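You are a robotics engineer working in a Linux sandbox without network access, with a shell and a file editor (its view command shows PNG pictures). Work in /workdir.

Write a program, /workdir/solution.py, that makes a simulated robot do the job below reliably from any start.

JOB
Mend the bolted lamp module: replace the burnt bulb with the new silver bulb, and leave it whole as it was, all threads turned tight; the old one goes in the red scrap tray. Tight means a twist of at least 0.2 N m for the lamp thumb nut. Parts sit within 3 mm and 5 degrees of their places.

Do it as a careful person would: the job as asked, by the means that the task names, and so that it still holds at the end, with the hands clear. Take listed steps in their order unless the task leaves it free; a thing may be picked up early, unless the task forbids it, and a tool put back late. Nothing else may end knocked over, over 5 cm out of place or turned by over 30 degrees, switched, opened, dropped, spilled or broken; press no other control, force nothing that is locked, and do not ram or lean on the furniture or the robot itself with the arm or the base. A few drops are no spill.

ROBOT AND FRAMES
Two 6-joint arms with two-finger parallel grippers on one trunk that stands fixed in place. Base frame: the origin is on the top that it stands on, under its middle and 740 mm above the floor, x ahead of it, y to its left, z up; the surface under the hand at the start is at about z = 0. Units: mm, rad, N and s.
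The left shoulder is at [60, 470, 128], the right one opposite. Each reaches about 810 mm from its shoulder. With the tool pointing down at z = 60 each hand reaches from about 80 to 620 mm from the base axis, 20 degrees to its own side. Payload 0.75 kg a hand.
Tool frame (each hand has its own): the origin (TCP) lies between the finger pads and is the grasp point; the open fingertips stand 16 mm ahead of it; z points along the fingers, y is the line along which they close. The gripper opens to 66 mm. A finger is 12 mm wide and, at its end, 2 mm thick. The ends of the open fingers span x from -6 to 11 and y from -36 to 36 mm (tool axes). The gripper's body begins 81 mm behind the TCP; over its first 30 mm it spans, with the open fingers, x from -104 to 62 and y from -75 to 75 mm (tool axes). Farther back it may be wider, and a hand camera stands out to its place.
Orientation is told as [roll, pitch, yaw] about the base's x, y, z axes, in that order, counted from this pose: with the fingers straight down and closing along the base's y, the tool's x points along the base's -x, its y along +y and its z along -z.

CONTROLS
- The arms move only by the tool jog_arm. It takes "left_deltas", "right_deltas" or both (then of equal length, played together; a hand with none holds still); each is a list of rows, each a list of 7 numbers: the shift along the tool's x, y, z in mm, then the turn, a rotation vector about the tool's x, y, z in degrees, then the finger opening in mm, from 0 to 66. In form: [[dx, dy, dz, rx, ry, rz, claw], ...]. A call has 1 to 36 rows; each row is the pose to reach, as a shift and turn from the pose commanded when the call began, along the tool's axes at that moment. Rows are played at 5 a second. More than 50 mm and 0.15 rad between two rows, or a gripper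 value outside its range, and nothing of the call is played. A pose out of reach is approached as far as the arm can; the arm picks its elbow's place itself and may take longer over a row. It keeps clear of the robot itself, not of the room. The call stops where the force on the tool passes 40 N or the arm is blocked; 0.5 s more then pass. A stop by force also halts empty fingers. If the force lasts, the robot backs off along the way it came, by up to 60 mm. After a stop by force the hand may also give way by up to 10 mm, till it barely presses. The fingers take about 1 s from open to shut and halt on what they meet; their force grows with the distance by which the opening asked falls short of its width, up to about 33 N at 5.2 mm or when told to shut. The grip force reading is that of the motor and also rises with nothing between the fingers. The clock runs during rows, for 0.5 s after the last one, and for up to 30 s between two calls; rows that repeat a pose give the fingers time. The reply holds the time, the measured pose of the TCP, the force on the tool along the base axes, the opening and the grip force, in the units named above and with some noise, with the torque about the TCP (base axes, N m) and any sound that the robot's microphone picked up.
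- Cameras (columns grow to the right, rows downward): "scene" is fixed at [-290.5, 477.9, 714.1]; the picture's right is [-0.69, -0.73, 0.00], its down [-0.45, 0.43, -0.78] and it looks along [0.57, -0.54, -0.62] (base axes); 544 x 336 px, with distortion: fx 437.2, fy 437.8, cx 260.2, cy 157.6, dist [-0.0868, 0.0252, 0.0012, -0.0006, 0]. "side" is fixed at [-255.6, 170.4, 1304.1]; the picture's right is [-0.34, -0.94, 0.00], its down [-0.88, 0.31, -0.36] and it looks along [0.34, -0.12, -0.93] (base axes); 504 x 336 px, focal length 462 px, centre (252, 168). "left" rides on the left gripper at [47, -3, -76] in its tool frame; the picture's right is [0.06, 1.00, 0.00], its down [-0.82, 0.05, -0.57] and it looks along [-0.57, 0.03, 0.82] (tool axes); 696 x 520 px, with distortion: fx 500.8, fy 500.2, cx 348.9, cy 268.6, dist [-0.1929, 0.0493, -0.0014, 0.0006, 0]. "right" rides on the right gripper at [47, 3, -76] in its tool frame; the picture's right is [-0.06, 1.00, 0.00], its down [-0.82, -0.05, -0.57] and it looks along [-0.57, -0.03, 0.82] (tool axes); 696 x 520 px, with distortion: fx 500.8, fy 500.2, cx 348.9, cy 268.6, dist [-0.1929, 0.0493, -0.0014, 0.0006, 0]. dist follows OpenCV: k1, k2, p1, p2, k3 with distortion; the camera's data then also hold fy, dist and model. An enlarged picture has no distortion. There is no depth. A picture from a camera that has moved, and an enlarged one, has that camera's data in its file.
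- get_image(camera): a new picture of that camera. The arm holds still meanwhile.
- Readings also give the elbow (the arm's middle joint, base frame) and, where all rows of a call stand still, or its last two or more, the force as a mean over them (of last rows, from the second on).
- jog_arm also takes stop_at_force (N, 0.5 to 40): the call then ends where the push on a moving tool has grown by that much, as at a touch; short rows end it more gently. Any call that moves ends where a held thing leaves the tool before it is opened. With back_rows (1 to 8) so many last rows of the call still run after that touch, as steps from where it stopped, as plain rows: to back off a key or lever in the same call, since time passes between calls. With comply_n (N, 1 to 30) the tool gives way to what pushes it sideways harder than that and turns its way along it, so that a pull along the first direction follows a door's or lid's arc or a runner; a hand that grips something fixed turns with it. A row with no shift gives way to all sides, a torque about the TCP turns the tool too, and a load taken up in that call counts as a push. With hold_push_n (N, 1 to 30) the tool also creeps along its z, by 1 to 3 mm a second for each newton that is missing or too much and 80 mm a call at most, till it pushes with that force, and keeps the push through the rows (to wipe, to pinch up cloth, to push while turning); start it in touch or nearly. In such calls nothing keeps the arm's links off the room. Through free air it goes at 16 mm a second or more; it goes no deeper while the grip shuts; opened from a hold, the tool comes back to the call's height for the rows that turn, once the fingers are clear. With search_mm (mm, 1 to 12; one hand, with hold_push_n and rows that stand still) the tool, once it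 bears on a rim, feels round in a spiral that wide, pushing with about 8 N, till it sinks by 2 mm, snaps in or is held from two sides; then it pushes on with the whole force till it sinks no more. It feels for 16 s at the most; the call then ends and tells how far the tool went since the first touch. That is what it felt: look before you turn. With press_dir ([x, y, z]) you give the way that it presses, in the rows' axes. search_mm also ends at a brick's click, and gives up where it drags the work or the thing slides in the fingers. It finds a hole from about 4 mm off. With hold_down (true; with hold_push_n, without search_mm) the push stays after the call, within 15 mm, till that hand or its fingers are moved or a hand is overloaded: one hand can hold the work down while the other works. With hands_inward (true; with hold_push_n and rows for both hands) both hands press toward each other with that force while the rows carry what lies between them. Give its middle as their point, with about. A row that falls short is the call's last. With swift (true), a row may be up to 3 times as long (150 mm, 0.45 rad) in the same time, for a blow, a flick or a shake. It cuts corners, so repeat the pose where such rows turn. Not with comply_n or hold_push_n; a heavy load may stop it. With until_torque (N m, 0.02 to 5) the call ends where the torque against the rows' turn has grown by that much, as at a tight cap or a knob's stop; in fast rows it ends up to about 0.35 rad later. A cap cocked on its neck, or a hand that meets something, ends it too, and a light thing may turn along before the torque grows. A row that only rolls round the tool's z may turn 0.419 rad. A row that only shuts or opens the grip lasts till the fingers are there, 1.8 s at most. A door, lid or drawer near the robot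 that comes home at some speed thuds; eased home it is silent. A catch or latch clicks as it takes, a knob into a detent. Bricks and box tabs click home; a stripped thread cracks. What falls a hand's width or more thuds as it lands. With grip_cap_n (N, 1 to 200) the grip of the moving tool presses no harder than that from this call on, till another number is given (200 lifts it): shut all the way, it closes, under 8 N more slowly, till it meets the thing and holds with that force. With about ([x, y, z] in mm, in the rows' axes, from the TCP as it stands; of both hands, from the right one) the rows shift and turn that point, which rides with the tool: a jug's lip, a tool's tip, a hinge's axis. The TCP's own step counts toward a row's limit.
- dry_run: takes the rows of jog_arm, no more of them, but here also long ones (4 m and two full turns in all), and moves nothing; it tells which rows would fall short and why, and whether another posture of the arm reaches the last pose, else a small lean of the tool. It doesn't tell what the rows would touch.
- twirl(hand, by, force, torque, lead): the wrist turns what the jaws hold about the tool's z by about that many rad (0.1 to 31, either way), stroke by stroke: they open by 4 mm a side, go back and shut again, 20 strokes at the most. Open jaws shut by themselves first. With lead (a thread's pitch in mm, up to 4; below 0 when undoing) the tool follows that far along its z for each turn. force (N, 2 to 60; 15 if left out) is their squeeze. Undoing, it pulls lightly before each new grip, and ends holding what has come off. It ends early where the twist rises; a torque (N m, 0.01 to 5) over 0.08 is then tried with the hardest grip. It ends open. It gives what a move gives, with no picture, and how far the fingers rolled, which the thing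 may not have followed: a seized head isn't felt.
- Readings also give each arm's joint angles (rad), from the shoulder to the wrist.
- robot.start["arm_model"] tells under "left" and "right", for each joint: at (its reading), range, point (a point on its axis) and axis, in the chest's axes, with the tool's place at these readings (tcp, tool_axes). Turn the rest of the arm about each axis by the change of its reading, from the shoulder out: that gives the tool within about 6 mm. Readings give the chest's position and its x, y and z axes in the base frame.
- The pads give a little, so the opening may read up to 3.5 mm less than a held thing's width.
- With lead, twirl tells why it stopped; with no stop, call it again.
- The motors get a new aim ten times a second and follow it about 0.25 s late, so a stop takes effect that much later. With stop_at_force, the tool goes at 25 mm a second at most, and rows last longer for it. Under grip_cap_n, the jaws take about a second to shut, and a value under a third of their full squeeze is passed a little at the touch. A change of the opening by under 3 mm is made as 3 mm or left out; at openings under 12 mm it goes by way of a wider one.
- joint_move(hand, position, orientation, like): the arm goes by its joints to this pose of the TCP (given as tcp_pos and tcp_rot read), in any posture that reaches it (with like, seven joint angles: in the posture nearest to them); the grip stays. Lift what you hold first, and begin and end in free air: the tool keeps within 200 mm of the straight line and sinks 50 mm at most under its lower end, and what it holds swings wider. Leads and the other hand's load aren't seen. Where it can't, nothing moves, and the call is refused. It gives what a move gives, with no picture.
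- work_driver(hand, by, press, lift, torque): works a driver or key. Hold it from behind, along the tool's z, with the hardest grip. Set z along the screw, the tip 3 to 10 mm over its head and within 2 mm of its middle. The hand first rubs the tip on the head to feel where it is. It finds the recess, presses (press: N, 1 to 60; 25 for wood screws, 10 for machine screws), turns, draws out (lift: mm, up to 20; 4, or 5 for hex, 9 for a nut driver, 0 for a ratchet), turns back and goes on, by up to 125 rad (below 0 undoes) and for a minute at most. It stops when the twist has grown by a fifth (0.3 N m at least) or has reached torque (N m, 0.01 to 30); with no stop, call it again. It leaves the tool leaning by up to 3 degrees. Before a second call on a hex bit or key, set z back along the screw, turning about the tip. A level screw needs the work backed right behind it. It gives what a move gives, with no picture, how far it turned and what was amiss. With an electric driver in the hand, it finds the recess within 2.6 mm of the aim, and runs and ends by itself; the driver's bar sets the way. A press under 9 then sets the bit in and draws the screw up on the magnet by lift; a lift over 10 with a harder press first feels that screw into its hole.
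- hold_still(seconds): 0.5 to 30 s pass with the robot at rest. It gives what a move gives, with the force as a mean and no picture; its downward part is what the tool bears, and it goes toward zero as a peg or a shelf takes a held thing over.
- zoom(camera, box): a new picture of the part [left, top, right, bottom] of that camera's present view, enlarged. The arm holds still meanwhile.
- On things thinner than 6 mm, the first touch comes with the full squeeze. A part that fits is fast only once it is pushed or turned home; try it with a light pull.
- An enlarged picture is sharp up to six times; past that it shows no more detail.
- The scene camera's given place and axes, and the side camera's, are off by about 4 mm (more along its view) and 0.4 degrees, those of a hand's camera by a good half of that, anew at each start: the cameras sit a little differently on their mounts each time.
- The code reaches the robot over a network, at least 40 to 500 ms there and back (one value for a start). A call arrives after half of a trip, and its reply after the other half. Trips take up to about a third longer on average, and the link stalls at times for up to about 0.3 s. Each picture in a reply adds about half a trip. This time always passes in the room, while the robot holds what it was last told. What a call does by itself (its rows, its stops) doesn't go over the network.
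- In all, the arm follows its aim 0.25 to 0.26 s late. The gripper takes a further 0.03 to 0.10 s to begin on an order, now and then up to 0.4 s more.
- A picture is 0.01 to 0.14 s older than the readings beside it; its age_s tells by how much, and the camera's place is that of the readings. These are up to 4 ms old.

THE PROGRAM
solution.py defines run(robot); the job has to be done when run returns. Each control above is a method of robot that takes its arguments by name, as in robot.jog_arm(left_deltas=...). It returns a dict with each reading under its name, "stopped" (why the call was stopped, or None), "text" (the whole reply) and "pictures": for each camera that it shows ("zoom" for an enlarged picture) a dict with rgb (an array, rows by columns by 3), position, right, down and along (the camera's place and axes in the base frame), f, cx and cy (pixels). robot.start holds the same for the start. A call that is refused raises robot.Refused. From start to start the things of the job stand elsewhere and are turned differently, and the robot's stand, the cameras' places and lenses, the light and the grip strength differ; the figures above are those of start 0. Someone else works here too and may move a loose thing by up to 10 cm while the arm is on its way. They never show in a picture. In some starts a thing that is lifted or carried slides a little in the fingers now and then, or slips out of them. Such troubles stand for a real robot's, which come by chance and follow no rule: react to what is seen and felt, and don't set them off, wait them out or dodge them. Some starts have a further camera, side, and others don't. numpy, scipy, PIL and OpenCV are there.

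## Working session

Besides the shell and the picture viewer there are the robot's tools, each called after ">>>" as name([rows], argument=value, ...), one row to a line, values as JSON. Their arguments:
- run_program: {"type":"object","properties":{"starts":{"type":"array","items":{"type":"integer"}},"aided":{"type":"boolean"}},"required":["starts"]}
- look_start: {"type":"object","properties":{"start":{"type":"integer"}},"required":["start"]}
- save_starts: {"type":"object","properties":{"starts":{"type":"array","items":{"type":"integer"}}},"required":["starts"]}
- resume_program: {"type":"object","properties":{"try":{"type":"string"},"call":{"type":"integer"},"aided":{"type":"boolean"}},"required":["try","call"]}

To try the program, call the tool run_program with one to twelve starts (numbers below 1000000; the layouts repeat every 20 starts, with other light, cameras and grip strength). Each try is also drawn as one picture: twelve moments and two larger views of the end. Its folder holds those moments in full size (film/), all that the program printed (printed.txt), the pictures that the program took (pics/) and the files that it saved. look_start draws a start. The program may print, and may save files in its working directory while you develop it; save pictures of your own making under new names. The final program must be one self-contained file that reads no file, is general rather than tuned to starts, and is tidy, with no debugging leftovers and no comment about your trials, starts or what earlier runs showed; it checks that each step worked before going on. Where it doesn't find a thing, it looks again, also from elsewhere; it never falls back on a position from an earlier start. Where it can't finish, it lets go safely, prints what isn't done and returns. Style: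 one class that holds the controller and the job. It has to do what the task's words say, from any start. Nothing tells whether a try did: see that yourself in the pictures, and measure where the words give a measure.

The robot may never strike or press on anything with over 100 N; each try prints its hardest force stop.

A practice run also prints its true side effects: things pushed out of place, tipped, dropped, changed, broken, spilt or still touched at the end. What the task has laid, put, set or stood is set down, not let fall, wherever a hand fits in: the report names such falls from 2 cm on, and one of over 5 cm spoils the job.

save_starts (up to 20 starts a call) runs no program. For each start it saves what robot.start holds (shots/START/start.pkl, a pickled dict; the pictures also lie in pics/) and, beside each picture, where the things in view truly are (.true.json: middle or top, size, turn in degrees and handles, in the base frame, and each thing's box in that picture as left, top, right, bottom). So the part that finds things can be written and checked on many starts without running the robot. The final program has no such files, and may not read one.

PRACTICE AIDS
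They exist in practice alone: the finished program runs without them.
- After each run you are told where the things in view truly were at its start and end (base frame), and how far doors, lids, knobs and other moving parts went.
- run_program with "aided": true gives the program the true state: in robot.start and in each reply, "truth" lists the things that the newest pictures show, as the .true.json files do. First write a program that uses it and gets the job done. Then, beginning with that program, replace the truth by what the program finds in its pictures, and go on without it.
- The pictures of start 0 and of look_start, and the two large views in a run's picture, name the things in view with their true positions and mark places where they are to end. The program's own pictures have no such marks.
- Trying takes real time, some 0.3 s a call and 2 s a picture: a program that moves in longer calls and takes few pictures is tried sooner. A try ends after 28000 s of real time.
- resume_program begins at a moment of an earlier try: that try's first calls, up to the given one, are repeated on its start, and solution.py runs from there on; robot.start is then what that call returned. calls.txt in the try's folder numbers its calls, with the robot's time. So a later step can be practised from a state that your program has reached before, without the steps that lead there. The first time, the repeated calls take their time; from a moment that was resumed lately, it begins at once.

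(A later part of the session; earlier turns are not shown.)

```bash
cd /workdir; sed -n 800,1180p dev/ctl.py
```

```text
        if not -5 < arm.gap - width_in(part, hold) < 3:
            self.let_go(arm, opening_for(part, hold))
            self.miss(part)
        off = unnudge(inv(self.tool(arm)) @ footing(part) @ inv(hold))
        if by_tab(hold):
            off[3] = -np.degrees(np.arctan(hold[2, 0] / hold[1, 0]))
        if part.body is SLEEVE and hold[2, 2] > 0:
            hold = hold @ END_FOR_END
        pads = pose((0, 0, PAD))
        arm.held, arm.hold = part, pads @ nudge(off * (1, 0, 1, by_tab(hold), 1, 0)) @ inv(pads) @ hold

    def lift(self, arm):
        """Draw the held part straight up, clear of the module, and see how it sits in the fingers."""
        self.glide(arm, aloft(self.tool(arm), arm.held, arm.hold), speed=45, touching=True)
        self.look(arm)

    def shove(self, part):
        """Push a fallen thing, with the shut fingers, to where it has more room."""
        points = carry(footing(part), part.body['edges'][::3, :3])
        others, middle, options = self.scenery(part) + self.own_bulk() + self.obstacles, points.mean(0), []
        centre = np.r_[middle[:2], max(middle[2] - 5, 4)]
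        tilts = [(0, 0)] + [25 * rot('z', heading)[:2, 0] for heading in range(0, 360, 45)]
        for heading in range(0, 360, 15):
            way = rot('z', heading)[:, 0]
            room = [distance(points + far * way, others).min() for far in range(0, 61, 10)]
            behind = centre + (((points - middle) @ way).min() - 12) * way
            if min(room) < min(room[0], 0) - 2:
                continue
            for arm, tilt, yaw in product(self.arms, tilts, range(-120, 121, 30)):
                start = from_stance(np.r_[behind, tilt, yaw]) @ pose((0, 0, -FINGERTIP))
                cost = 20 * max(40 - room[-1], 0) + self.stretch(arm, centre) + abs(yaw) + 8 * np.hypot(*tilt)
                options.append((cost, (arm, [shifted(start, far * way) for far in (0, 35, 70)])))
        option = cheapest(options, lambda option, _: sum(self.hindrance(option[0], part, T, SHUT) for T in option[1]))[1]
        if option:
            arm, (start, *_, end) = option
            arm.grip, part.attempts = SHUT, []
            self.travel(arm, stand_off(start))
            self.look(arm)
            self.glide(arm, start, end, speed=25, touching=True)
            self.glide(arm, stand_off(self.tool(arm)), speed=50, touching=True)
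            part.pose = shifted(part.pose, 0.7 * (end - start)[:3, 3])

    def grip_for(self, part, places=()):
        """The arm and the hold for the part; such that they get it to one of the places, if there are such."""
        plan = (places and stands(part.pose) and self.plan(part, places)) or self.plan(part)
        loose = part.askew and not self.on_stud(part) and not self.seated(part)
        if plan and not (loose and len(part.attempts) % 7 == 6):
            return plan
        part.lost = True
        if loose:
            part.attempts += part.attempts[-1:]
            self.shove(part)
        raise Setback(f'the {part.name} cannot be gripped where it lies')

    def pick(self, part, places=()):
        arm, hold = self.grip_for(part, places)
        self.reach_round(arm, part, hold)
        if self.on_stud(part):
            self.unscrew(arm, part)
        else:
            self.squeeze(arm, part, hold)
        self.lift(arm)

    def holder(self, part):
        return next((arm for arm in self.arms if arm.held is part), None)

    def release(self, arm):
        part, arm.held = arm.held, None
        part.pose, part.askew, part.fell, part.attempts = self.tool(arm) @ arm.hold, False, False, []
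        self.let_go(arm, opening_for(part, arm.hold))

    def let_go(self, arm, opening):
        self.jaws(arm, opening)
        self.glide(arm, stand_off(self.tool(arm)), speed=70)

    def set_down(self, arm, place):
        """Put the held part on the table or in the tray, and see that it stays there."""
        part = arm.held
        self.travel(arm, raised(place, 12) @ inv(arm.hold))
        self.look(arm)
        self.glide(arm, raised(place, -1) @ inv(arm.hold), speed=20, touching=True)
        self.release(arm)
        if lean_of(place) > 20:
            self.miss(part)
        part.pose = levelled(part.pose, lowest(part.body, place))
        self.sight(arm, part, 8)

    def park(self, arm):
        """Put the held part on a free place, once a look from above has shown that it still is free."""
        for _ in range(3):
            place = self.free_place(arm)
            self.travel(arm, aloft(place @ inv(arm.hold), arm.held, arm.hold))
            seen, bare = self.table_cells(arm, self.look(arm), self.scenery())
            taken = cv2.morphologyEx(np.uint8(seen & ~bare), cv2.MORPH_OPEN, disc(4)) > 0
            self.bare &= ~taken
            if not (taken & (table_distance([(arm.held.body, levelled(place, 0))]) < 12)).any():
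                break
        self.set_down(arm, place)

    def fetch(self, part):
        """Get the part in hand, ready for its destination; on the way, stand it up or pass it on if need be."""
        for _ in range(12):
            arm = self.holder(part)
            if not arm:
                self.pick(part, self.destination(part))
                continue
            place = self.landing(arm, part, arm.hold, self.destination(part))[1]
            if place is not None and arm.hold[2, 2] < -0.7 and not by_tab(arm.hold):
                return arm, place
            self.park(arm)
        raise RuntimeError(f'the {part.name} cannot be brought to its place')

    def foot(self, arm):
        """The height of the held part."""
        return (self.tool(arm) @ arm.hold)[2, 3]

    def pass_ledge(self, arm, seat, ledge):
        """Centre the held part over a ledge and feel past it, trying a little to each side if it catches."""
        def at(height):
            return shifted(seat, (*offset, height - seat[2, 3])) @ inv(arm.hold)
        for offset in ((0, 0), (0, 0), (0.7, 0), (-0.7, 0), (0, 0.7), (0, -0.7)):
            self.glide(arm, at(ledge + 2.5), speed=40, touching=True)
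            self.look(arm)
            self.settle(arm, at(ledge + 2), 0.45, 8)
            self.glide(arm, at(ledge - 4.5), speed=12, touching=True)
            if self.foot(arm) < ledge - 2.2:
                return True
        return False

    def insert(self, arm, seat):
        """Lower the held part over its studs or into its pocket, till it rests."""
        part = arm.held
        rest = raised(seat, THREAD * (part.body is NUT))
        for _ in range(3):
            self.travel(arm, raised(seat, CRUISE + 4 - seat[2, 3]) @ inv(arm.hold))
            self.look(arm)
            self.glide(arm, raised(seat, STUD_TOP + 6 - seat[2, 3]) @ inv(arm.hold), speed=40)
            if all(self.pass_ledge(arm, seat, ledge) for ledge in part.ledges):
                self.glide(arm, raised(rest, -1) @ inv(arm.hold), speed=25, touching=True)
                self.look(arm)
                if self.foot(arm) < rest[2, 3] + 2:
                    return
            self.lift(arm)
        self.park(arm)
        raise Setback(f'the {part.name} does not go into its place')

    def on_stud(self, part):
        off = inv(self.module @ part.seat) @ part.pose
        return part.body is NUT and np.hypot(*off[:2, 3]) < 3 and abs(off[2, 3]) < 12 and stands(off)

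    def seated(self, part, rise=0.0):
        """Whether the part was last seen in its place in the module."""
        off = inv(raised(self.module @ part.seat, rise)) @ part.pose
        turn = (yaw_of(off) + part.period / 2) % part.period - part.period / 2 if part.period else 0
        return np.linalg.norm(off[:3, 3]) < 3 and lean_of(off) < 5 and abs(turn) < 5

    # ------------------------------------------------------------ threads

    def roll(self, arm, *moves, sink=0.0, **options):
        """Turn the wrist alone, sinking by so many mm: each move is (degrees clockwise, opening, degrees a row)."""
        aims, grips, aim = [], [], arm.aim
        for degrees, opening, step in moves:
            count = max(1, int(np.ceil(abs(degrees) / step)))
            aims += [raised(spun(aim, degrees * (k + 1) / count), -sink * bool(degrees)) for k in range(count)]
            grips += [opening] * count
            aim = aims[-1]
        return self.play_rows(arm, aims, grips, **options)

    @staticmethod
    def over(nut, yaw):
        return upright(nut.pose[:3, 3] + (0, 0, nut.pinches[0] + PAD), yaw)

    def stroke_ends(self, arm, nut):
        """The lowest and highest yaw between which the hand can swing round the nut."""
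        free = [yaw for yaw in range(-120, 121, 10) if self.reaches(arm, self.over(nut, yaw))]
        low = max(min(free), min(-90, max(free) - 180))
        return low, min(max(free), low + 180)

    def regrip(self, arm, nut, yaw):
        """Open the fingers, swing round the nut to this yaw and shut them again."""
        self.roll(arm, (0, nut.opening, 1), (yaw_of(self.tool(arm)) - yaw, nut.opening, 23))
        self.settle(arm, self.over(nut, yaw), 1.2, 2)
        self.jaws(arm, SHUT)
        if arm.gap < nut.width - 6:
            self.let_go(arm, nut.opening)
            self.miss(nut)

    def comes_up(self, arm):
        """Pull lightly. If the nut holds, give the pull up again."""
        aim, tool = arm.aim, self.tool(arm)
        self.glide(arm, raised(tool, 7), speed=35, touching=True)
        if self.tool(arm)[2, 3] - tool[2, 3] > 4:
            return True
        self.play_rows(arm, [aim], [arm.grip])
        return False

    def unscrew(self, arm, nut):
        """Undo the nut, stroke by stroke and slowly at first, till it comes away in the fingers."""
        (low, high), top, turned = self.stroke_ends(arm, nut), nut.seat[2, 3] + THREAD, 0.0
        nut.pose = levelled(nut.pose)
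        for stroke in range(40):
            self.regrip(arm, nut, low + 13 * (stroke % 3) * (turned < 100))
            before = yaw_of(self.tool(arm))
            if turned < 100:
                self.roll(arm, (before - high, SHUT, 8), until_torque=0.4)
            else:
                self.roll(arm, (before - high, SHUT, 23))
            swing = yaw_of(self.tool(arm)) - before
            turned += swing
            nut.pose = raised(nut.pose, min(swing / 360, top - nut.pose[2, 3]))
            hold = inv(self.tool(arm)) @ nut.pose
            if nut.pose[2, 3] > top - 1.5 and self.comes_up(arm):
                arm.held, arm.hold = nut, shifted(hold, (0, -hold[1, 3], 0))
                return
        raise RuntimeError('a thumb nut does not come off')

    def twist(self, arm):
        """The clockwise torque that the wrist's motor gives, friction included."""
        return self.call('hold_still', seconds=0.5)[arm.side + '_ft_torque'][2]

    def run_down(self, arm, nut):
        """Turn the gripped nut down its stud, stroke by stroke, till it bears on the shield."""
        low, high = self.stroke_ends(arm, nut)
        for _ in range(30):
            swing = max(0, yaw_of(self.tool(arm)) - low)
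            nut.pose = raised(nut.pose, -min(swing / 360, nut.pose[2, 3] - nut.seat[2, 3]))
            if self.roll(arm, (swing, SHUT, 10), sink=1.5, until_torque=0.1):
                if nut.pose[2, 3] < nut.seat[2, 3] + 1.5:
                    return
            elif swing > 20:
                self.idle_twists.append(self.twist(arm))
            self.regrip(arm, nut, high)
        raise RuntimeError('a thumb nut does not take its thread')

    def tighten(self, arm, nut):
        """Turn the gripped nut on in small steps till it is tight, or as tight as the fingers can get it."""
        low, high = self.stroke_ends(arm, nut)
        friction, most = np.median(self.idle_twists), 0.0
        for grip in range(8):
            start, twist = self.tool(arm), 0.15
            while yaw_of(self.tool(arm)) > low and np.linalg.norm(difference(start, self.tool(arm))[:2]) < 2.5:
                self.roll(arm, (3 if twist >= 0.15 else 7, SHUT, 4))
                before, twist = twist, self.twist(arm) - friction
                most = max(most, (before + twist) / 2)
                if most > TIGHT:
                    return
            if grip >= 2 and most > TIGHT - 0.06:
                return
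            self.regrip(arm, nut, high - 17 * grip)
        raise RuntimeError('a thumb nut does not get tight')

    # ------------------------------------------------------------ the job

    def prepare(self, _):
        if self.module is None:
            self.find_module()
        scores = {}
        for x in (200, 260, 150):
            for arm in sorted(self.arms, key=lambda arm: arm.resting):
                if x == 200:
                    self.take_bearings(arm)
                self.survey(arm, x, scores)
            if len(scores) == 2:
                self.mark_obstacles()
                return
        raise RuntimeError('the new bulb or the scrap tray was not found')

    def put_aside(self, part):
        if not self.holder(part):
            self.pick(part)
        self.park(self.holder(part))

    def inspect(self, part):
        """Look from above whether a thing is still where it was."""
        arm = min(self.arms, key=lambda arm: arm.resting)
        view = self.view_of(middle_of(part), yaw_of(self.tool(arm)), [arm]) or self.view_of(middle_of(part), 0, self.arms)
        if not view:
            raise RuntimeError(f'the {part.name} is out of sight')
        self.travel(*view)
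        self.sight(view[0], part, 14)

    def scrapped(self, part):
        place = carry(inv(self.tray.pose), middle_of(part))
        return not self.holder(part) and np.abs(place[:2]).max() < 55 and place[2] < 45

    def scrap(self, part):
        if self.scrapped(part):
            self.inspect(self.tray)
            self.inspect(part)
        if not self.scrapped(part) or (part.fell and len(part.attempts) < 4 and self.plan(part)):
            self.fetch(part)
            self.inspect(self.tray)
            self.set_down(*self.fetch(part))

    def install(self, part):
        if not self.holder(part) and not part.fell and self.seated(part, THREAD * (part.body is NUT)):
            return
        arm, seat = self.fetch(part)
        self.insert(arm, seat)
        self.release(arm)
        self.sight(arm, part, 4)
        if not self.seated(part, THREAD * (part.body is NUT)):
            raise Setback(f'the {part.name} does not sit in its place')

    def work_nut(self, nut, turn):
        """Grip the nut on its stud, turn it in the given way and see that it is down."""
        if not self.on_stud(nut):
            self.install(nut)
        arm, hold = self.grip_for(nut)
        self.reach_round(arm, nut, hold)
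        self.jaws(arm, SHUT)
        turn(arm, nut)
        nut.attempts = []
        self.let_go(arm, nut.opening)
        self.sight(arm, nut, 4)
        if not self.seated(nut):
            raise Setback('a thumb nut is not down on the shield')

    def screw_down(self, nut):
        self.work_nut(nut, self.run_down)

    def make_tight(self, nut):
        self.work_nut(nut, self.tighten)

    def see_through(self, step, part):
        """Do a step; after a setback, find what got lost and begin the step again."""
        for attempt in range(24):
            try:
                for arm in self.arms:
                    if attempt and not arm.held and arm.gap < 30:
                        self.jaws(arm, 40)
                for lost in self.things:
                    if lost.lost:
                        self.hunt(lost)
                return step(part)
            except Setback as setback:
                reason = setback
        raise RuntimeError(reason)

    def steps(self):
        """The job in its order: (what is to be done, the step, its part)."""
        return [('find the module, the new bulb and the scrap tray', self.prepare, None),
                *[(f'take a {part.name} off', self.put_aside, part) for part in self.cover[::-1]],
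                ('put the burnt bulb in the scrap tray', self.scrap, self.old_bulb),
                *[(f'put a {part.name} in its place', self.install, part) for part in (self.new_bulb, *self.cover[:-2])],
                *[(f'{deed} a thumb nut', step, nut) for nut in self.nuts
                  for deed, step in (('start', self.install), ('screw down', self.screw_down))],
                *[('tighten a thumb nut', self.make_tight, nut) for nut in (self.nuts[1], *self.nuts)],
                ('see that the burnt bulb is still in the scrap tray', self.scrap, self.old_bulb)]

    def withdraw(self, arm):
        """Put down whatever the hand still holds, on a free place or else right below it, and take the hand clear."""
        with suppress(Setback):
            if arm.held:
                self.park(arm)
        with suppress(Setback):
            if arm.held:
                tool = self.tool(arm)
                self.glide(arm, raised(tool, -lowest(arm.held.body, tool @ arm.hold)), speed=15, touching=True)
                self.release(arm)
        with suppress(Setback):
            self.jaws(arm, max(arm.grip, 40))
            self.rest(arm)

    def mend(self):
        left = self.steps()
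        try:
            while left:
                self.see_through(*left[0][1:])
                del left[0]
        except Exception as error:
            print(f'Stopped because {error}. Not done: ' + '; '.join(deed for deed, *_ in left) + '.')
        for arm in self.arms:
            self.withdraw(arm)
        if not left:
            print('The lamp module is mended, and the burnt bulb is in the scrap tray.')


def run(robot):
    LampMender(robot).mend()
```

```bash
cd /workdir; cat dev/vis.py
```

```text
from contextlib import suppress
from functools import lru_cache
from itertools import product
from types import SimpleNamespace

import cv2
import numpy as np
from scipy.spatial import ConvexHull
from scipy.spatial.transform import Rotation

DOWN = np.diag([-1.0, 1.0, -1.0])       # the tool's axes with the fingers straight down


# ---------------------------------------------------------------- poses

def pose(position=(0, 0, 0), turn=None):
    """A 4 x 4 pose from a position and a rotation matrix."""
    out = np.eye(4)
    out[:3, 3] = position
    if turn is not None:
        out[:3, :3] = turn
    return out


def rot(axes, degrees):
    return Rotation.from_euler(axes, degrees, degrees=True).as_matrix()


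def nudge(x):
    """The pose made of a shift x[:3] (mm) and a rotation vector x[3:] (degrees)."""
    return pose(x[:3], Rotation.from_rotvec(x[3:], degrees=True).as_matrix())


def unnudge(T):
    return np.r_[T[:3, 3], Rotation.from_matrix(T[:3, :3]).as_rotvec(degrees=True)]


def inv(T):
    return pose(-T[:3, :3].T @ T[:3, 3], T[:3, :3].T)


def carry(T, points):
    return np.asarray(points, float) @ T[:3, :3].T + T[:3, 3]


def difference(a, b):
    """Shift and turn, in base axes, that lead from pose a to pose b."""
    return np.r_[b[:3, 3] - a[:3, 3], Rotation.from_matrix(b[:3, :3] @ a[:3, :3].T).as_rotvec(degrees=True)]


def shifted(T, x):
    """Pose T moved by a shift, and perhaps a turn about its own origin, in base axes."""
    turn = Rotation.from_rotvec(x[3:], degrees=True).as_matrix() if len(x) == 6 else np.eye(3)
    return pose(T[:3, 3] + x[:3], turn @ T[:3, :3])


def raised(T, height):
    return shifted(T, (0, 0, height))


def spun(T, degrees):
    """Pose T turned about its own z."""
    return T @ pose(turn=rot('z', degrees))


def upright(position, yaw=0.0, pitch=0.0):
    """The pose of a tool that points down."""
    return pose(position, rot('yz', (pitch, yaw)) @ DOWN)


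def yaw_of(tool):
    return np.degrees(np.arctan2(-tool[0, 1], tool[1, 1]))


def lean_of(T):
    return np.degrees(np.arccos(np.clip(T[2, 2], -1, 1)))


def stands(T):
    return lean_of(T) < 8


def levelled(T, height=None):
    """Pose T without its lean, and perhaps at another height."""
    return pose((T[0, 3], T[1, 3], T[2, 3] if height is None else height), rot('z', yaw_of(T)))


def stance(tool):
    """A tool's pose as its position, its tilt from straight down (about x and y) and its yaw before that tilt."""
    axis = np.array([tool[1, 2], -tool[0, 2], 0])
    tilt = axis * (180 - lean_of(tool)) / max(np.linalg.norm(axis), 1e-9)
    return np.r_[tool[:3, 3], tilt[:2], yaw_of(shifted(tool, np.r_[0, 0, 0, -tilt]))]


def from_stance(x):
    return shifted(upright(x[:3], x[5]), (0, 0, 0, x[3], x[4], 0))


# ---------------------------------------------------------------- shapes
# A shape holds sampled edges (point, tangent), lathed walls whose outline depends on the view
# (x, y, z, radius, slope), and convex solids (rows of outward normal and offset) that hide edges.

def shape(edges=(), walls=(), solids=()):
    return dict(edges=np.reshape(edges, (-1, 6)), walls=np.reshape(walls, (-1, 5)), solids=list(solids))


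def join(*parts):
    return shape(np.vstack([p['edges'] for p in parts]), np.vstack([p['walls'] for p in parts]),
                 [s for p in parts for s in p['solids']])


def lines(corners, step=2.0, closed=True):
    corners = np.array(corners, float)
    ends = np.roll(corners, -1, axis=0)
    edges = []
    for a, b in list(zip(corners, ends))[:None if closed else -1]:
        length = np.linalg.norm(b - a)
        count = max(1, round(length / step))
        edges += [np.r_[a + (b - a) * (k + 0.5) / count, (b - a) / length] for k in range(count)]
    return shape(edges)


def rectangle(xs, ys, z, step=2.0):
    return lines([(xs[0], ys[0], z), (xs[1], ys[0], z), (xs[1], ys[1], z), (xs[0], ys[1], z)], step)


def ring(radius, z, at=(0, 0), step=1.5):
    a = np.linspace(0, 2 * np.pi, max(8, round(2 * np.pi * radius / step)), endpoint=False)
    c, s, zero = np.cos(a), np.sin(a), 0 * a
    return shape(np.c_[at[0] + radius * c, at[1] + radius * s, z + zero, -s, c, zero])


def hull(points):
    return shape(solids=[np.unique(ConvexHull(points).equations.round(5), axis=0)])


def slab(xs, ys, zs):
    return hull([(x, y, z) for x in xs for y in ys for z in zs])


def block(corners, step=2.0):
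    """The convex body with these corners, and its edges."""
    corners = np.array(corners, float)
    body = hull(corners)
    on = np.abs(corners @ body['solids'][0][:, :3].T + body['solids'][0][:, 3]) < 1e-3
    pairs = np.argwhere(np.triu(on.astype(int) @ on.T >= 2, 1))
    return join(body, *[lines(corners[pair], step, False) for pair in pairs])


def box(xs, ys, zs, step=2.0, bevel=0.0):
    corners = np.array([(x, y, z) for x in xs for y in ys for z in zs], float)
    inward = np.sign(corners.mean(0) - corners) * bevel
    return block(np.vstack([corners + inward * (1 - axis) for axis in np.eye(3)]) if bevel else corners, step)


def lathe(profile, at=(0, 0), step=1.5):
    """A convex turned body from (radius, z) pairs that rise in z."""
    walls = []
    for (r0, z0), (r1, z1) in zip(profile, profile[1:]):
        count = max(1, round(np.hypot(r1 - r0, z1 - z0) / step))
        walls += [(*at, z0 + (z1 - z0) * t, r0 + (r1 - r0) * t, (r1 - r0) / (z1 - z0))
                  for t in (np.arange(count) + 0.5) / count]
    angles = np.linspace(0, 2 * np.pi, 16, endpoint=False)
    corners = [(at[0] + r * np.cos(a), at[1] + r * np.sin(a), z) for r, z in profile for a in angles]
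    return join(shape(walls=walls), hull(corners))


def drum(radius, zs, at=(0, 0), step=1.5):
    return join(lathe([(radius, zs[0]), (radius, zs[1])], at, step), *[ring(radius, z, at, step) for z in zs])


def lowest(body, T):
    return carry(T, body['edges'][:, :3])[:, 2].min()


# ---------------------------------------------------------------- pictures

NO_MATCH = SimpleNamespace(move=np.eye(4), score=0.0, count=0, information=np.zeros((6, 6)))
RAY_STEP = 0.008
RAYS = np.stack(np.meshgrid(np.arange(-0.76, 0.76, RAY_STEP), np.arange(-0.56, 0.54, RAY_STEP), 1.0), -1)[:, :, 0]
TINTS = 100                             # the bins along each side of a table of tints


def project(picture, points):
    """Pixels of points given in the camera's frame."""
    depth = np.maximum(points[..., 2], 1.0)
    a, b = points[..., 0] / depth, points[..., 1] / depth
    if 'dist' in picture:
        k1, k2, p1, p2, k3 = picture['dist']
        rr = np.minimum(a * a + b * b, 1.5)
        gain = 1 + rr * (k1 + rr * (k2 + rr * k3))
        a, b = (a * gain + 2 * p1 * a * b + p2 * (rr + 2 * a * a),
                b * gain + p1 * (rr + 2 * b * b) + 2 * p2 * a * b)
    return np.stack([picture['f'] * a + picture['cx'], picture.get('fy', picture['f']) * b + picture['cy']], -1)


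def camera_pose(picture):
    axes = np.array([picture['right'], picture['down'], picture['along']], float).T
    return pose(picture['position'], Rotation.from_matrix(axes).as_matrix())


def within(picture, points):
    """Which points (camera frame) fall inside the picture."""
    pixels = project(picture, points)
    return (((pixels > 4) & (pixels < np.array(picture['rgb'].shape[1::-1]) - 5)).all(-1)
            & (points[..., 2] > 0) & (np.hypot(points[..., 0], points[..., 1]) < 1.2 * points[..., 2]))


def colours(picture, points):
    """The colours that the picture shows at these points (camera frame)."""
    if 'smooth' not in picture:
        picture['smooth'] = cv2.blur(np.float32(picture['rgb']), (5, 5)) + 8
    cell = np.clip(np.rint(project(picture, points)), 0, np.array(picture['rgb'].shape[1::-1]) - 1).astype(int)
    return picture['smooth'][cell[..., 1], cell[..., 0]]


def tints(picture, points):
    """The shares of red and blue at these points, with the table's colour taken for white, as indices of bins."""
    colour = colours(picture, points) / picture['table']
    return tuple((TINTS * colour[..., k] / colour.sum(-1)).astype(int) for k in (0, 2))


def palette(picture, points):
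    """How often each tint occurs at these points."""
    table = np.zeros((TINTS, TINTS))
    np.add.at(table, tints(picture, points), 1 / max(len(points), 1))
    return cv2.GaussianBlur(table, (0, 0), 1.0)


def hidden(points, bodies, margin=0.0):
    """Which points (camera frame) lie behind the solids of the bodies: (shape, pose in the camera's frame)."""
    out = np.zeros(len(points), bool)
    for body, T in bodies:
        back = inv(T)
        eye, ends = back[:3, 3], carry(back, points)
        for planes in body['solids']:
            start = planes[:, :3] @ eye + planes[:, 3] - margin
            rise = (ends - eye) @ planes[:, :3].T
            t = -start / np.where(np.abs(rise) < 1e-9, 1e-9, rise)
            enter = np.where(rise < 0, t, 0).max(1)
            leave = np.where(rise > -1e-9, t, 1).min(1)
            out |= np.maximum(enter, 0) < np.minimum(leave, 1)
    return out


def distance(points, bodies):
    """About how far each point is from the nearest solid of the bodies."""
    return np.min([(carry(inv(T), points) @ planes[:, :3].T + planes[:, 3]).max(1)
                   for body, T in bodies for planes in body['solids']], axis=0)


def outline(picture, bodies, blockers=()):
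    """Points and tangents (camera frame) of the bodies' edges that the camera sees."""
    points, tangents = [], []
    for body, T in bodies:
        edges = [body['edges']]
        x, y, z, radius, slope = body['walls'].T
        eye = inv(T)[:3, 3]
        cosine = (radius + slope * (eye[2] - z)) / np.maximum(np.hypot(eye[0] - x, eye[1] - y), 1e-6)
        for side in (-1, 1):
            a = np.arctan2(eye[1] - y, eye[0] - x) + side * np.arccos(np.clip(cosine, -1, 1))
            c, s = np.cos(a), np.sin(a)
            edges.append(np.c_[x + radius * c, y + radius * s, z, slope * c, slope * s, 1 + 0 * a][np.abs(cosine) < 0.9])
        edges = np.vstack(edges)
        points.append(carry(T, edges[:, :3]))
        tangents.append(edges[:, 3:] @ T[:3, :3].T)
    points, tangents = np.vstack(points), np.vstack(tangents)
    length = np.linalg.norm(project(picture, points + tangents) - project(picture, points), axis=1)
    keep = (points[:, 2] > 20) & within(picture, points) & (length * points[:, 2] > 0.25 * picture['f'])
    points, tangents = points[keep], tangents[keep]
    keep = ~hidden(points, bodies, -0.08) & ~hidden(points, blockers, 1.0)
    return points[keep], tangents[keep]


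def edge_normals(picture, points, tangents):
    pixels = project(picture, points)
    along = project(picture, points + 0.1 * tangents) - pixels
    along /= np.maximum(np.linalg.norm(along, axis=-1, keepdims=True), 1e-9)
    return pixels, np.stack([-along[..., 1], along[..., 0]], -1)


def toned(picture):
    """The picture with its darks opened up, and the level of its grain."""
    if 'toned' not in picture:
        tone = cv2.GaussianBlur(np.float32(picture['rgb'] / 255.0) ** 0.75 * 255, (0, 0), 0.6)
        picture['toned'] = tone
        picture['grain'] = float(np.median(np.linalg.norm(np.diff(cv2.blur(tone, (1, 5)), axis=1), axis=2)))
    return picture['toned'], picture['grain']


def edge_candidates(picture, pixels, normals, reach):
    """Offsets along the normals at which the colour changes fastest, and how clear each is (0 to 1)."""
    tone, grain = toned(picture)
    offsets = np.arange(-reach - 1, reach + 1.01, 0.5)
    along = np.c_[normals[:, 1], -normals[:, 0]]
    profile = 0
    for shift in (-2, -1, 0, 1, 2):
        grid = np.float32((pixels + shift * along)[:, None] + offsets[None, :, None] * normals[:, None])
        profile = profile + cv2.remap(tone, grid, None, cv2.INTER_LINEAR, borderMode=cv2.BORDER_REPLICATE) / 5
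    slope = np.linalg.norm(profile[:, 2:] - profile[:, :-2], axis=2)
    left, mid, right = slope[:, :-2], slope[:, 1:-1], slope[:, 2:]
    place = offsets[2:-2] + 0.25 * np.clip((left - right) / np.minimum(left - 2 * mid + right, -1e-6), -1, 1)
    excess = np.maximum(mid - 2.0 * grain, 0) * ((mid >= left) & (mid > right))
    clear = excess / (excess + 3.0 + 2.0 * grain)
    best = np.argsort(-clear, axis=1)[:, :6]
    return np.take_along_axis(place, best, 1), np.take_along_axis(clear, best, 1)


def fit(picture, bodies, frame, spread, blockers=(), start=None, reach=(8, 4, 2.5)):
    """Move the bodies, given in a frame that is given in the camera's, until their edges lie on the picture's.

    spread is how far (mm and degrees, in that frame) they may plausibly be off. Returns the move, the share
    of the edges that were found (score), their points and number (count) and what they tell about the move (information).
    """
    spread = np.maximum(np.asarray(spread, float), 1e-3)
    move = np.eye(4) if start is None else start
    for width in reach:
        T = frame @ move
        points, tangents = outline(picture, [(b, T @ B) for b, B in bodies], blockers)
        if len(points) < 12:
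            return NO_MATCH
        pixels, normals = edge_normals(picture, points, tangents)
        place, clear = edge_candidates(picture, pixels, normals, width + 1)
        local = carry(inv(T), points)
        base = project(picture, points)
        slopes = np.stack([((project(picture, carry(T @ nudge(0.01 * e), local)) - base) * normals).sum(1) * 100
                           for e in np.eye(6)], 1)
        step, offset = np.zeros(6), unnudge(move)
        for blur in np.geomspace(width / 2, max(width / 5, 0.55), 8):
            miss = place - (slopes @ step)[:, None]
            near = clear ** 2 * np.exp(-0.5 * (miss / blur) ** 2)
            weight = near / (near.sum(1, keepdims=True) + 0.08) / (3 * blur ** 2)
            information = slopes.T @ (slopes * weight.sum(1)[:, None])
            step = np.linalg.solve(information + np.diag(spread ** -2),
                                   slopes.T @ (weight * place).sum(1) - offset / spread ** 2)
        move = move @ nudge(step)
    miss = place - (slopes @ step)[:, None]
    score = float((clear * np.exp(-0.5 * (miss / 0.9) ** 2)).max(1).mean())
    return SimpleNamespace(move=move, score=score, points=points, count=len(points), information=information)


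def edge_maps(picture, slack):
    """For eight directions: how clear an edge of that direction is within slack pixels."""
    key = ('maps', slack)
    if key not in picture:
        tone, grain = toned(picture)
        tone = cv2.GaussianBlur(tone, (0, 0), 0.8)
        gx, gy = (cv2.Sobel(tone, -1, 1 - k, k, scale=0.125) for k in (0, 1))
        xx, xy, yy = (gx * gx).sum(2), (gx * gy).sum(2), (gy * gy).sum(2)
        excess = np.maximum(np.sqrt(np.hypot(xx - yy, 2 * xy)) - 1.5 * grain, 0)
        clear, angle = excess / (excess + 3.0 + 1.5 * grain), np.arctan2(2 * xy, xx - yy)
        disc = cv2.getStructuringElement(cv2.MORPH_ELLIPSE, (2 * slack + 1,) * 2)
        maps = [cv2.dilate(clear * np.maximum(np.cos(angle - k * np.pi / 4), 0) ** 3, disc) for k in range(8)]
        picture[key] = np.pad(np.stack([cv2.GaussianBlur(m, (0, 0), slack / 2) for m in maps]), ((0, 0), (1, 1), (1, 1)))
    return picture[key]


def direction(normals):
    """Which of the eight edge maps goes with each normal."""
    return np.rint(np.arctan2(normals[..., 1], normals[..., 0]) * 8 / np.pi).astype(int) % 8


def lattice(spans, steps):
    """All moves on a grid: per axis (shift, then turn) a half span and a step."""
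    axes = [np.arange(-(s // d), s // d + 1) * d if s else [0.0] for s, d in zip(spans, steps)]
    return np.stack(np.meshgrid(*axes, indexing='ij'), -1).reshape(-1, 6)


def search(picture, bodies, frame, moves, spread, blockers=(), slack=3, tries=5):
    """Like fit, but begun from the most promising of many moves (rows as for nudge)."""
    points, tangents = outline(picture, [(b, frame @ B) for b, B in bodies], blockers)
    if len(points) < 12:
        return NO_MATCH
    pick = np.linspace(0, len(points) - 1, min(len(points), 160)).astype(int)
    local, heading = carry(inv(frame), points[pick]), tangents[pick] @ frame[:3, :3]
    maps = edge_maps(picture, slack)
    scores, middles = [], []
    for chunk in np.array_split(moves, len(moves) // 2000 + 1):
        turns = np.float32(frame[:3, :3] @ Rotation.from_rotvec(chunk[:, 3:], degrees=True).as_matrix()).transpose(0, 2, 1)
        pixels, normals = edge_normals(picture, np.float32(local) @ turns + np.float32(carry(frame, chunk[:, :3]))[:, None],
                                       np.float32(heading) @ turns)
        cell = np.clip(np.rint(pixels) + 1, 0, (maps.shape[2] - 1, maps.shape[1] - 1)).astype(int)
        scores.append(maps[direction(normals), cell[..., 1], cell[..., 0]].mean(1))
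        middles.append(pixels[:, ::20])
    scores, middles = np.concatenate(scores), np.concatenate(middles)
    results = []
    for _ in range(tries):
        best = np.argmax(scores)
        if scores[best] <= 0:
            break
        results.append(fit(picture, bodies, frame, spread, blockers, nudge(moves[best]), (2 * slack + 2, 5, 3, 2.5)))
        scores[np.linalg.norm(middles - middles[best], axis=2).mean(1) < 1.5 * slack] = 0
    return max(results, key=lambda r: r.score * min(r.count, len(points)), default=NO_MATCH)


def scan(picture, body, frames, span, slack=4):
    """For each of many poses of a body (camera frame): (how well it matches when slid by up to span mm, slid so)."""
    maps, found = edge_maps(picture, slack), []
    for T in frames:
        points, tangents = outline(picture, [(body, T)])
        if len(points) < 24:
            continue
        pick = np.linspace(0, len(points) - 1, 64).astype(int)
        pixels, normals = edge_normals(picture, points[pick], tangents[pick])
        middle = points.mean(0)
        scale = np.linalg.norm(np.diff(project(picture, middle + [(0, 0, 0), (0, 1, 0)]), axis=0))
        slides = np.arange(-span * scale, span * scale, slack - 1)
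        rows, columns = (np.clip(np.rint(pixels[:, 1 - k, None] + slides) + 1, 0, maps.shape[k + 1] - 1).astype(int) for k in (0, 1))
        scores = maps[direction(normals)[:, None, None], rows[:, :, None], columns[:, None, :]].mean(0)
        row, column = np.unravel_index(np.argmax(scores), scores.shape)
        found.append(((scores.max() - scores.mean()) * len(points) ** 0.25, shifted(T, (slides[column] / scale, slides[row] / scale, 0))))
    return sorted(found, key=lambda pair: -pair[0])
```

```bash
cd /workdir; cat dev/models.py dev/devlib.py dev/chaos.py dev/e16.py dev/e20.py dev/ed.py dev/rs.sh dev/sm.py
```

```text
from vis import *

# ---------------------------------------------------------------- the things, in mm
# The module's frame lies on the table under its middle, y through the studs. A part's lies under its foot.

STUDS = (-42.0, 42.0)
STUD_TOP = 80.5
TAB = 25.0                              # how far the plates' tabs stand from their middle
STUD_LEDGES = (STUD_TOP, 69.0)          # a stud's tip, and the shoulder under its thread


def plate(hole, tab, height):
    """The clamp or the shield: a plate with a middle hole, two stud holes and two tabs to hold it by."""
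    gap = 0.8 * hole
    return join(shape(box((-26, 26), (-53, 53), (0, 2.7))['edges']), ring(hole, 2.7), *[ring(4.05, 2.7, (0, y)) for y in STUDS],
                *[slab((-26, 26), (gap * side, 53 * side), (0, 2.7)) for side in (-1, 1)],
                *[slab((gap * side, 26 * side), (-53, 53), (0, 2.7)) for side in (-1, 1)],
                *[box((x - 1, x + 1), (-tab, tab), (2.7, height)) for x in (-TAB, TAB)])


BASE = join(
    box((-55, 55), (-85, 85), (0, 5.9), 3, 1.5),
    *[ring(4.2, 8.1, (x, y), 3) for x in (-43, 43) for y in (-73, 73)],
    lines([(-53.5, 45, 6), (-35.9, 45, 6), (-35.9, -45, 6), (-53.5, -45, 6)], 3, False),
    box((-33, 33), (-55, 55), (5.7, 24), 3, 3), slab((-34.5, 34.5), (-26, 26), (6, 21)),
    box((-11.8, 11.8), (-68, -54), (8, 21.9), 3, 1.2), ring(21, 24),
    *[slab(*spans, (24, 30)) for side in ((-28, -25.5), (25.5, 28)) for spans in ((side, (-28, 28)), ((-28, 28), side))],
    *[join(drum(7.8, (24, 28.7), (0, y), 4), lathe([(3, 28.7), (3, 79.5), (2, STUD_TOP)], (0, y), 1),
           ring(2, STUD_TOP, (0, y), 0.8)) for y in STUDS])
SHIELD = join(plate(11.15, 17.8, 15),
              *[rectangle((-17.1, 17.1), (y - 1.05, y + 1.05), 2.7, 3) for y in (-26, -21, -16, 16, 21, 26)])
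CLAMP = plate(21.6, 30, 17)
NUT = join(drum(12.7, (11.1, 22)), drum(6.9, (0, 11.1)), *[ring(3.15, z, step=0.5) for z in (0, 22)])
SLEEVE = join(drum(7.5, (0, 32), step=1), *[ring(3.7, z, step=0.7) for z in (0, 32)])
BULB = join(box((-25, 25), (-25, 25), (0, 5.5)), ring(20, 5.5, step=3),
            lathe([(20, 5.5), (19.5, 12.7), (17.4, 19.9), (14.2, 27.2), (7.9, 34.4)]),
            drum(8.5, (34.4, 55)), drum(2.9, (55, 58)))
TRAY = join(*[rectangle((-half, half), (-half, half), z, 4) for half, z in ((64.1, 0), (61.5, 4), (64.6, 35), (62, 35))],
            *[slab(*spans, (0, 35)) for side in ((-64, -62), (62, 64)) for spans in ((side, (-64, 64)), ((-64, 64), side))],
            slab((-64, 64), (-64, 64), (0, 4)))
POST = join(lathe([(25, 0), (25, 900)]), lathe([(45, 0), (45, 60)]))
ARM_BASE = lathe([(105, 0), (105, 170)])
# The gripper's rail and its two cameras in the tool's frame, with the space that they sweep as the hand comes in.
HAND = join(slab((-35, 35), (-75, 75), (-240, -78)), slab((28, 64), (-13, 13), (-240, -68)),
            slab((-115, -35), (-25, 25), (-240, -90)))
END_FOR_END = pose((0, 0, 32), rot('x', 180))      # leaves a sleeve the same


@lru_cache(None)
def fingers(gap):
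    """Both fingers in the tool's frame: their outline near the tips, and their bulk."""
    parts = []
    for side in (-1, 1):
        def at(*points):
            return [(x, side * (y + gap / 2), z) for x, y, z in points]
        bump = [(16 + 11.5 * np.cos(a), y, -50 + 11.5 * np.sin(a)) for a in np.arange(12) * np.pi / 6 for y in (5.5, 27)]
        parts += [lines(at((8.6, -0.07, 16), (-1.4, -0.14, 16)), 1.0, False),
                  lines(at((-1.4, -0.14, 16), (-23.4, 6.04, -44)), 2.5, False),
                  lines(at((8.6, 1.29, 16), (17.15, 22.08, -29)), 2.5, False),
                  hull(at((8.4, 0.1, 15.8), (-1.2, 0.1, 15.8), (8.4, 1.1, 15.8), (-1.2, 1.1, 15.8), (16.9, 4.9, -29),
                          (16.9, 21.8, -29), (-29, 8, -60), (-29, 36, -60), (20, 8, -60), (20, 34, -60))),
                  hull(at(*bump, (20, 5.5, -75), (20, 45, -75), (0, 45, -60)))]
    return join(*parts)


@lru_cache(None)
def hand_points(gap):
    """Points on the outside of the fingers, the camera, the gripper's body and the wrist, in the tool's frame."""
    finger = [(x, gap / 2 + 1.5 + 0.46 * up, 16 - up) for up in range(0, 67, 6) for x in (-1.5 - 0.37 * up, 8.5 + 0.25 * up)]
    body = [(55, 10, -75), (62, 10, -85), (-60, 22, -100), (-104, 22, -102), (-115, 22, -125),
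            *[(x, y, -100) for x in (-25, 25) for y in (40, 75)], *[(x, 32, z) for x in (-32, 32) for z in (-190, -240)]]
    return np.array([(x, side * y, z) for side in (-1, 1) for x, y, z in finger + body])
import pickle, time as _time
np.set_printoptions(precision=2, suppress=True, linewidth=200)
M=LampMender
import builtins,traceback
_OUT=[]
def print(*a,**k):
    if not _OUT: _OUT.append(open('out.txt','w'))
    builtins.print(*a,file=_OUT[0],flush=True)
LOG=[]
def wrap(name,after=None,before=None):
    f=getattr(M,name)
    def g(self,*a,**k):
        s=before(self,*a,**k) if before else None
        r=f(self,*a,**k)
        if after: after(self,r,s,*a,**k)
        return r
    setattr(M,name,g)
def true_of(m,part):
    key={'thumb nut':'thumb nut','new bulb':'new silver','scrap tray':'scrap tray'}.get(part.name,part.name)
    ts=[t for t in getattr(m,'truth',[]) if key in t['name'] and 'centre' in t]
    if not ts: return ''
    P=part.pose if all(a.held is not part for a in m.arms) else [m.tool(a)@a.hold for a in m.arms if a.held is part][0]
    c=carry(P,(0,0,(part.height-2*(part.body is BULB))/2)); t=min(ts,key=lambda t:np.linalg.norm(t['centre']-c))
    return f"mine {c.round(1)} yaw {yaw_of(P):.0f} lean {lean_of(P):.1f} true {t['centre']} {t['yaw']} {t['tilt']}"
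def _call(m,r,s,name,**k):
    m.ncalls=getattr(m,'ncalls',0)+1
    if name=='get_image':
        m.truth=r.get('truth',[]); m.npic=getattr(m,'npic',-1)+1
        arm=[a for a in m.arms if a.side==k['camera']]
        if arm:
            a=arm[0]; p=r['pictures'][k['camera']]
            LOG.append(0)
            with open('log.pkl','ab') as f: pickle.dump(dict(call=m.ncalls,pic={q:v for q,v in p.items() if q in('f','fy','cx','cy','dist')},jpg=cv2.imencode('.png',p['rgb'])[1],side=a.side,state=state(m),truth=m.truth),f)
    if r.get('stopped'): print(f'   !! call {m.ncalls} stopped:',r['stopped'])
    for l in r.get('text','').split('\n'):
        if 'sound' in l or 'microphone' in l or 'heard' in l: print(f'   !! call {m.ncalls}',l)
BODIES=dict(NUT=NUT,SHIELD=SHIELD,SLEEVE=SLEEVE,CLAMP=CLAMP,BULB=BULB,TRAY=TRAY,BASE=BASE,POST=POST,HAND=HAND,ARM_BASE=ARM_BASE)
class P(pickle.Pickler):
    def persistent_id(self,o):
        for k,v in BODIES.items():
            if o is v: return k
class U(pickle.Unpickler):
    def persistent_load(self,k): return BODIES[k]
def state(m):
    import io
    st={k:v for k,v in m.__dict__.items() if k!='robot'}; st['reading']={k:v for k,v in m.reading.items() if k not in('pictures',)}
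    b=io.BytesIO(); P(b).dump(st); return b.getvalue()
def revive(b,robot=None):
    import io
    m=M.__new__(M); m.__dict__.update(U(io.BytesIO(b)).load()); m.robot=robot
    for t in m.things: t.fell=getattr(t,'fell',False)
    return m
def ck(m,name):
    open(f'ck_{m.ncalls}.pkl','wb').write(state(m)); print('== checkpoint',name,'call',m.ncalls,'t',m.reading['time'])
def resume(robot,run,call): return revive(open(f'/workdir/runs/{run}/ck_{call}.pkl','rb').read(),robot)
def save_log():
    import resource; pickle.dump(JL,open('jl.pkl','wb')); print('MEM',resource.getrusage(0).ru_maxrss//1024,'MB cpu',round(_time.process_time()))
wrap('call',_call)
LAST=[]
_search=search
def search(*a,**k):
    r=_search(*a,**k); LAST.append(r); del LAST[:-4]; return r
fm=lambda r: f'{r.score:.2f}/{r.count}'
wrap('see_module',lambda m,r,s,arm,p: print(f'  [{len(LOG)-1}] module {fm(LAST[-1])}',difference(s,m.tool(arm)) if r else 'no'),lambda m,arm,p:m.tool(arm))
wrap('see_hold',lambda m,r,s,arm,p: print(f'  [{len(LOG)-1}] hold {fm(LAST[-2])} wide {fm(LAST[-1])}',difference(s,arm.hold),true_of(m,arm.held)),lambda m,arm,p:arm.hold)
wrap('locate',lambda m,r,s,p,part,*a,**k: print(f'  [{len(LOG)-1}] locate {part.name} {bool(r)} {fm(LAST[-1])}',difference(s,part.pose),true_of(m,part)),lambda m,p,part,*a,**k:part.pose)
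wrap('spot',lambda m,r,s,arm,p,bodies,reach,*a: print(f'  [{len(LOG)-1}] spot r{reach} {r[0]:.2f}',None if r[1] is None else unnudge(r[1]),f'{_time.process_time()-s:.1f}s'),lambda *a:_time.process_time())
wrap('settle',lambda m,r,s,arm,goal,*a: print(f'  settle {m.ncalls-s}',difference(m.tool(arm),goal)) if a and a[0]<1 else None,lambda m,*a:m.ncalls)
wrap('glide',lambda m,r,s,arm,*g,**k: print('  touch',difference(m.tool(arm),g[-1]),m.reading[arm.side+'_contact_force']) if k.get('touching') else None)
for _n in ('put_aside','scrap','install','screw_down','make_tight'):
    wrap(_n,None,lambda m,part,_n=_n: ck(m,_n+' '+part.name))
wrap('reach_round',None,lambda m,arm,part,hold: print(' reach',arm.side,part.name,stance(footing(part)@inv(hold)),'pitch',round(180-lean_of(hold))))
wrap('set_down',None,lambda m,arm,place: print(' set_down',place[:3,3],'lean',round(lean_of(place)),stance(place@inv(arm.hold))))
wrap('insert',None,lambda m,arm,seat: ck(m,'insert'))
wrap('plan',lambda m,r,s,*a: print(f'  plan {_time.process_time()-s:.1f}s',r and r[0].side),lambda *a:_time.process_time())
wrap('free_place',lambda m,r,s,*a: print(f'  free_place {_time.process_time()-s:.1f}s',unnudge(r)),lambda *a:_time.process_time())
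wrap('sightings',lambda m,r,s,*a: print(f'  [{len(LOG)-1}] sightings {_time.process_time()-s:.1f}s',np.round(a[2][:2]).tolist(),*[f'{T[:3,3].round()} lean {lean_of(T):.0f};' for T in r[:2]],'TRUE',true_of(m,a[1]).split('true')[-1]),lambda *a:_time.process_time())
wrap('confirm',lambda m,r,s,*a: r[0]>4 and print(f'  [{len(LOG)-1}] confirm {r[0]:.1f} {fm(LAST[-1])}',r[1][:3,3].round(),f'lean {lean_of(r[1]):.0f}'))
Setback.__init__=lambda self,text:(print('   !! SETBACK',text),Exception.__init__(self,text))[1]
wrap('twist',lambda m,r,s,arm: print(f'  twist {r} yaw {yaw_of(m.tool(arm)):.1f} lag {yaw_of(m.forward(arm,arm.q)[0])-yaw_of(arm.aim):.2f}',m.tool(arm)[:3,3],arm.gap,m.reading[arm.side+'_grasp_force']))
wrap('hunt',None,lambda m,part: ck(m,'RECOVER '+part.name))
wrap('shove',None,lambda m,part: print(' reach SHOVE',part.name,part.pose[:3,3]))
JL=[]
def _gl_after(m,r,s,arm,*g,**k):
    q=m.joints_for(arm,g[-1],arm.q)
    if q is not None: JL.append(dict(side=arm.side,q0=s,want=q,got=arm.q.copy(),k=k,n=len(g),call=m.ncalls))
wrap('glide',_gl_after,lambda m,arm,*g,**k:arm.q.copy())
def guarded(f):
    def run(robot):
        try: f(robot)
        except Exception as e:
            print(traceback.format_exc()); builtins.print('EXC',type(e).__name__,str(e)[:100])
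        finally: save_log()
    return run
def go_on(robot,cases,last=None):
    import glob
    t=robot.start['time']
    run,call=min(cases,key=lambda c:abs(resume(robot,*c).reading['time']-t))
    m=resume(robot,run,call); print('resumed',run,call)
    all_steps(m,m.step_number,last and m.step_number+last)
def all_steps(m,k0=0,last=None):
    st=m.steps()
    for k in range(k0,last or len(st)):
        m.step_number=k; m.see_through(st[k][1],st[k][2])
    for arm in m.arms: m.withdraw(arm)
    print('DONE',m.reading['time'],m.ncalls)
RNG=np.random.default_rng(0); CHAOS=dict(p=0.5,done=set(),once=True)
_cross=M.cross
def cross(self,arm,goal):
    part=arm.held
    far=np.linalg.norm(goal[:2,3]-self.tool(arm)[:2,3])
    if part and far>60 and id(part) not in CHAOS['done'] and RNG.random()<CHAOS['p']:
        CHAOS['done'].add(id(part))
        a,b=stance(self.tool(arm)),stance(goal); u=RNG.uniform(0.1,0.9)
        _cross(self,arm,aloft(from_stance(a+(b-a)*u),part,arm.hold))
        d=(b-a)[:3]*(1,1,0); d=d/np.linalg.norm(d)
        arm.held=None
        self.play_rows(arm,[shifted(arm.aim,d*k*15) for k in (1,2,3)],[part.width+10]*3)
        part.pose=self.tool(arm)@arm.hold
        self.play_rows(arm,[arm.aim]*3,[0]*3)
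        print('   !! CHAOS drop',part.name,part.pose[:3,3])
        self.miss(part)
    _cross(self,arm,goal)
M.cross=cross
@guarded
def run(robot):
    all_steps(LampMender(robot))
@guarded
def run(robot):
    global RNG
    RNG=np.random.default_rng(int(abs(robot.start['left_tcp_pos'][0])*10))
    all_steps(LampMender(robot),0,14)
class Ed:
    def __init__(s,f): s.f=f; s.c=open(f).read()
    def rep(s,a,b,n=1):
        assert s.c.count(a)>=1,('missing',a)
        if n: assert s.c.count(a)==n,(a,s.c.count(a))
        s.c=s.c.replace(a,b)
    def between(s,a,b,new):
        i=s.c.index(a); j=s.c.index(b,i); s.c=s.c[:i]+new+s.c[j:]
    def save(s): open(s.f,'w').write(s.c)
#!/bin/bash
# short story of the recoveries of a run
grep -E "CHAOS|left the tool|RECOVER|SETBACK|  *reach |set_down|stopped: |checkpoint (put|scrap|install|screw|make)|DONE|Error" /workdir/runs/$1/out.txt | grep -v "torque grew" | sed 's/  */ /g; s/\[ /[/g; s/== checkpoint //; s/!! //; s/is not where it should be/MISSING/; s/\.[0-9]*//g' | awk '/CHAOS|left the tool|SETBACK/{f=1} /^(put_aside|scrap|install|screw|make)/{if(f&&!s){f=0}; s=0; if(f)print; next} /SETBACK/{s=1} f' | cut -c1-${W:-130}
# anomalies in the dev logs of runs
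import sys,re,glob,numpy as np
for pat in sys.argv[1:]:
  for d in sorted(glob.glob(f'/workdir/runs/{pat}*')):
    L=open(d+'/out.txt').read().split('\n'); print('#####',d.split('/')[-1]); step=''; tw=[]; out=[]
    def vec(l,k=0):
        v=re.findall(r'\[([-\d. e+]+)\]',l); v=[x for x in v if ' ' in x.strip()]
        return np.array(v[k].split(),float) if len(v)>k else np.zeros(6)
    ins=0
    for l in L:
        show=False
        if l.startswith('=='):
            if tw and 'make_tight' in step: out.append('   tw '+' '.join(tw[-7:]))
            tw=[]
            if 'insert' not in l: step=l[14:]
            show='RECOVER' in l
        elif l.startswith('  twist'): tw.append(l.split()[1])
        elif ' hold ' in l:
            v=vec(l); sc=float(l.split()[2].split('/')[0]); show=np.abs(v[:3]).max()>2 or np.abs(v[3:]).max()>2 or sc<0.45
        elif ' locate ' in l:
            v=vec(l); sc=float(re.search(r'(True|False) ([\d.]+)',l).group(2)); show='False' in l or np.abs(v[:3]).max()>3 or sc<0.48
        elif ' module ' in l and not l.endswith('no'):
            v=vec(l); show=np.abs(v[:3]).max()>3 and bool(step)
        elif l.startswith('  touch'):
            v=vec(l); show=v[2]<-3
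        elif l.startswith('  settle'):
            v=vec(l); show=np.hypot(*v[:2])>1
        elif '!!' in l: show='torque grew' not in l or 'put_aside' in step
        elif l.startswith(('DONE','Trace','<run','  File','Trouble','Astray','NOT')) or 'Error' in l:
            if tw: out.append('   tw '+' '.join(tw[-7:])); tw=[]
            show=True
        if show: out.append(f'{step.split(" t ")[0][:32]:32s}|'+re.sub(r' +',' ',l)[:170])
    print('\n'.join(out[:int(__import__('os').environ.get('N',30))]))
```

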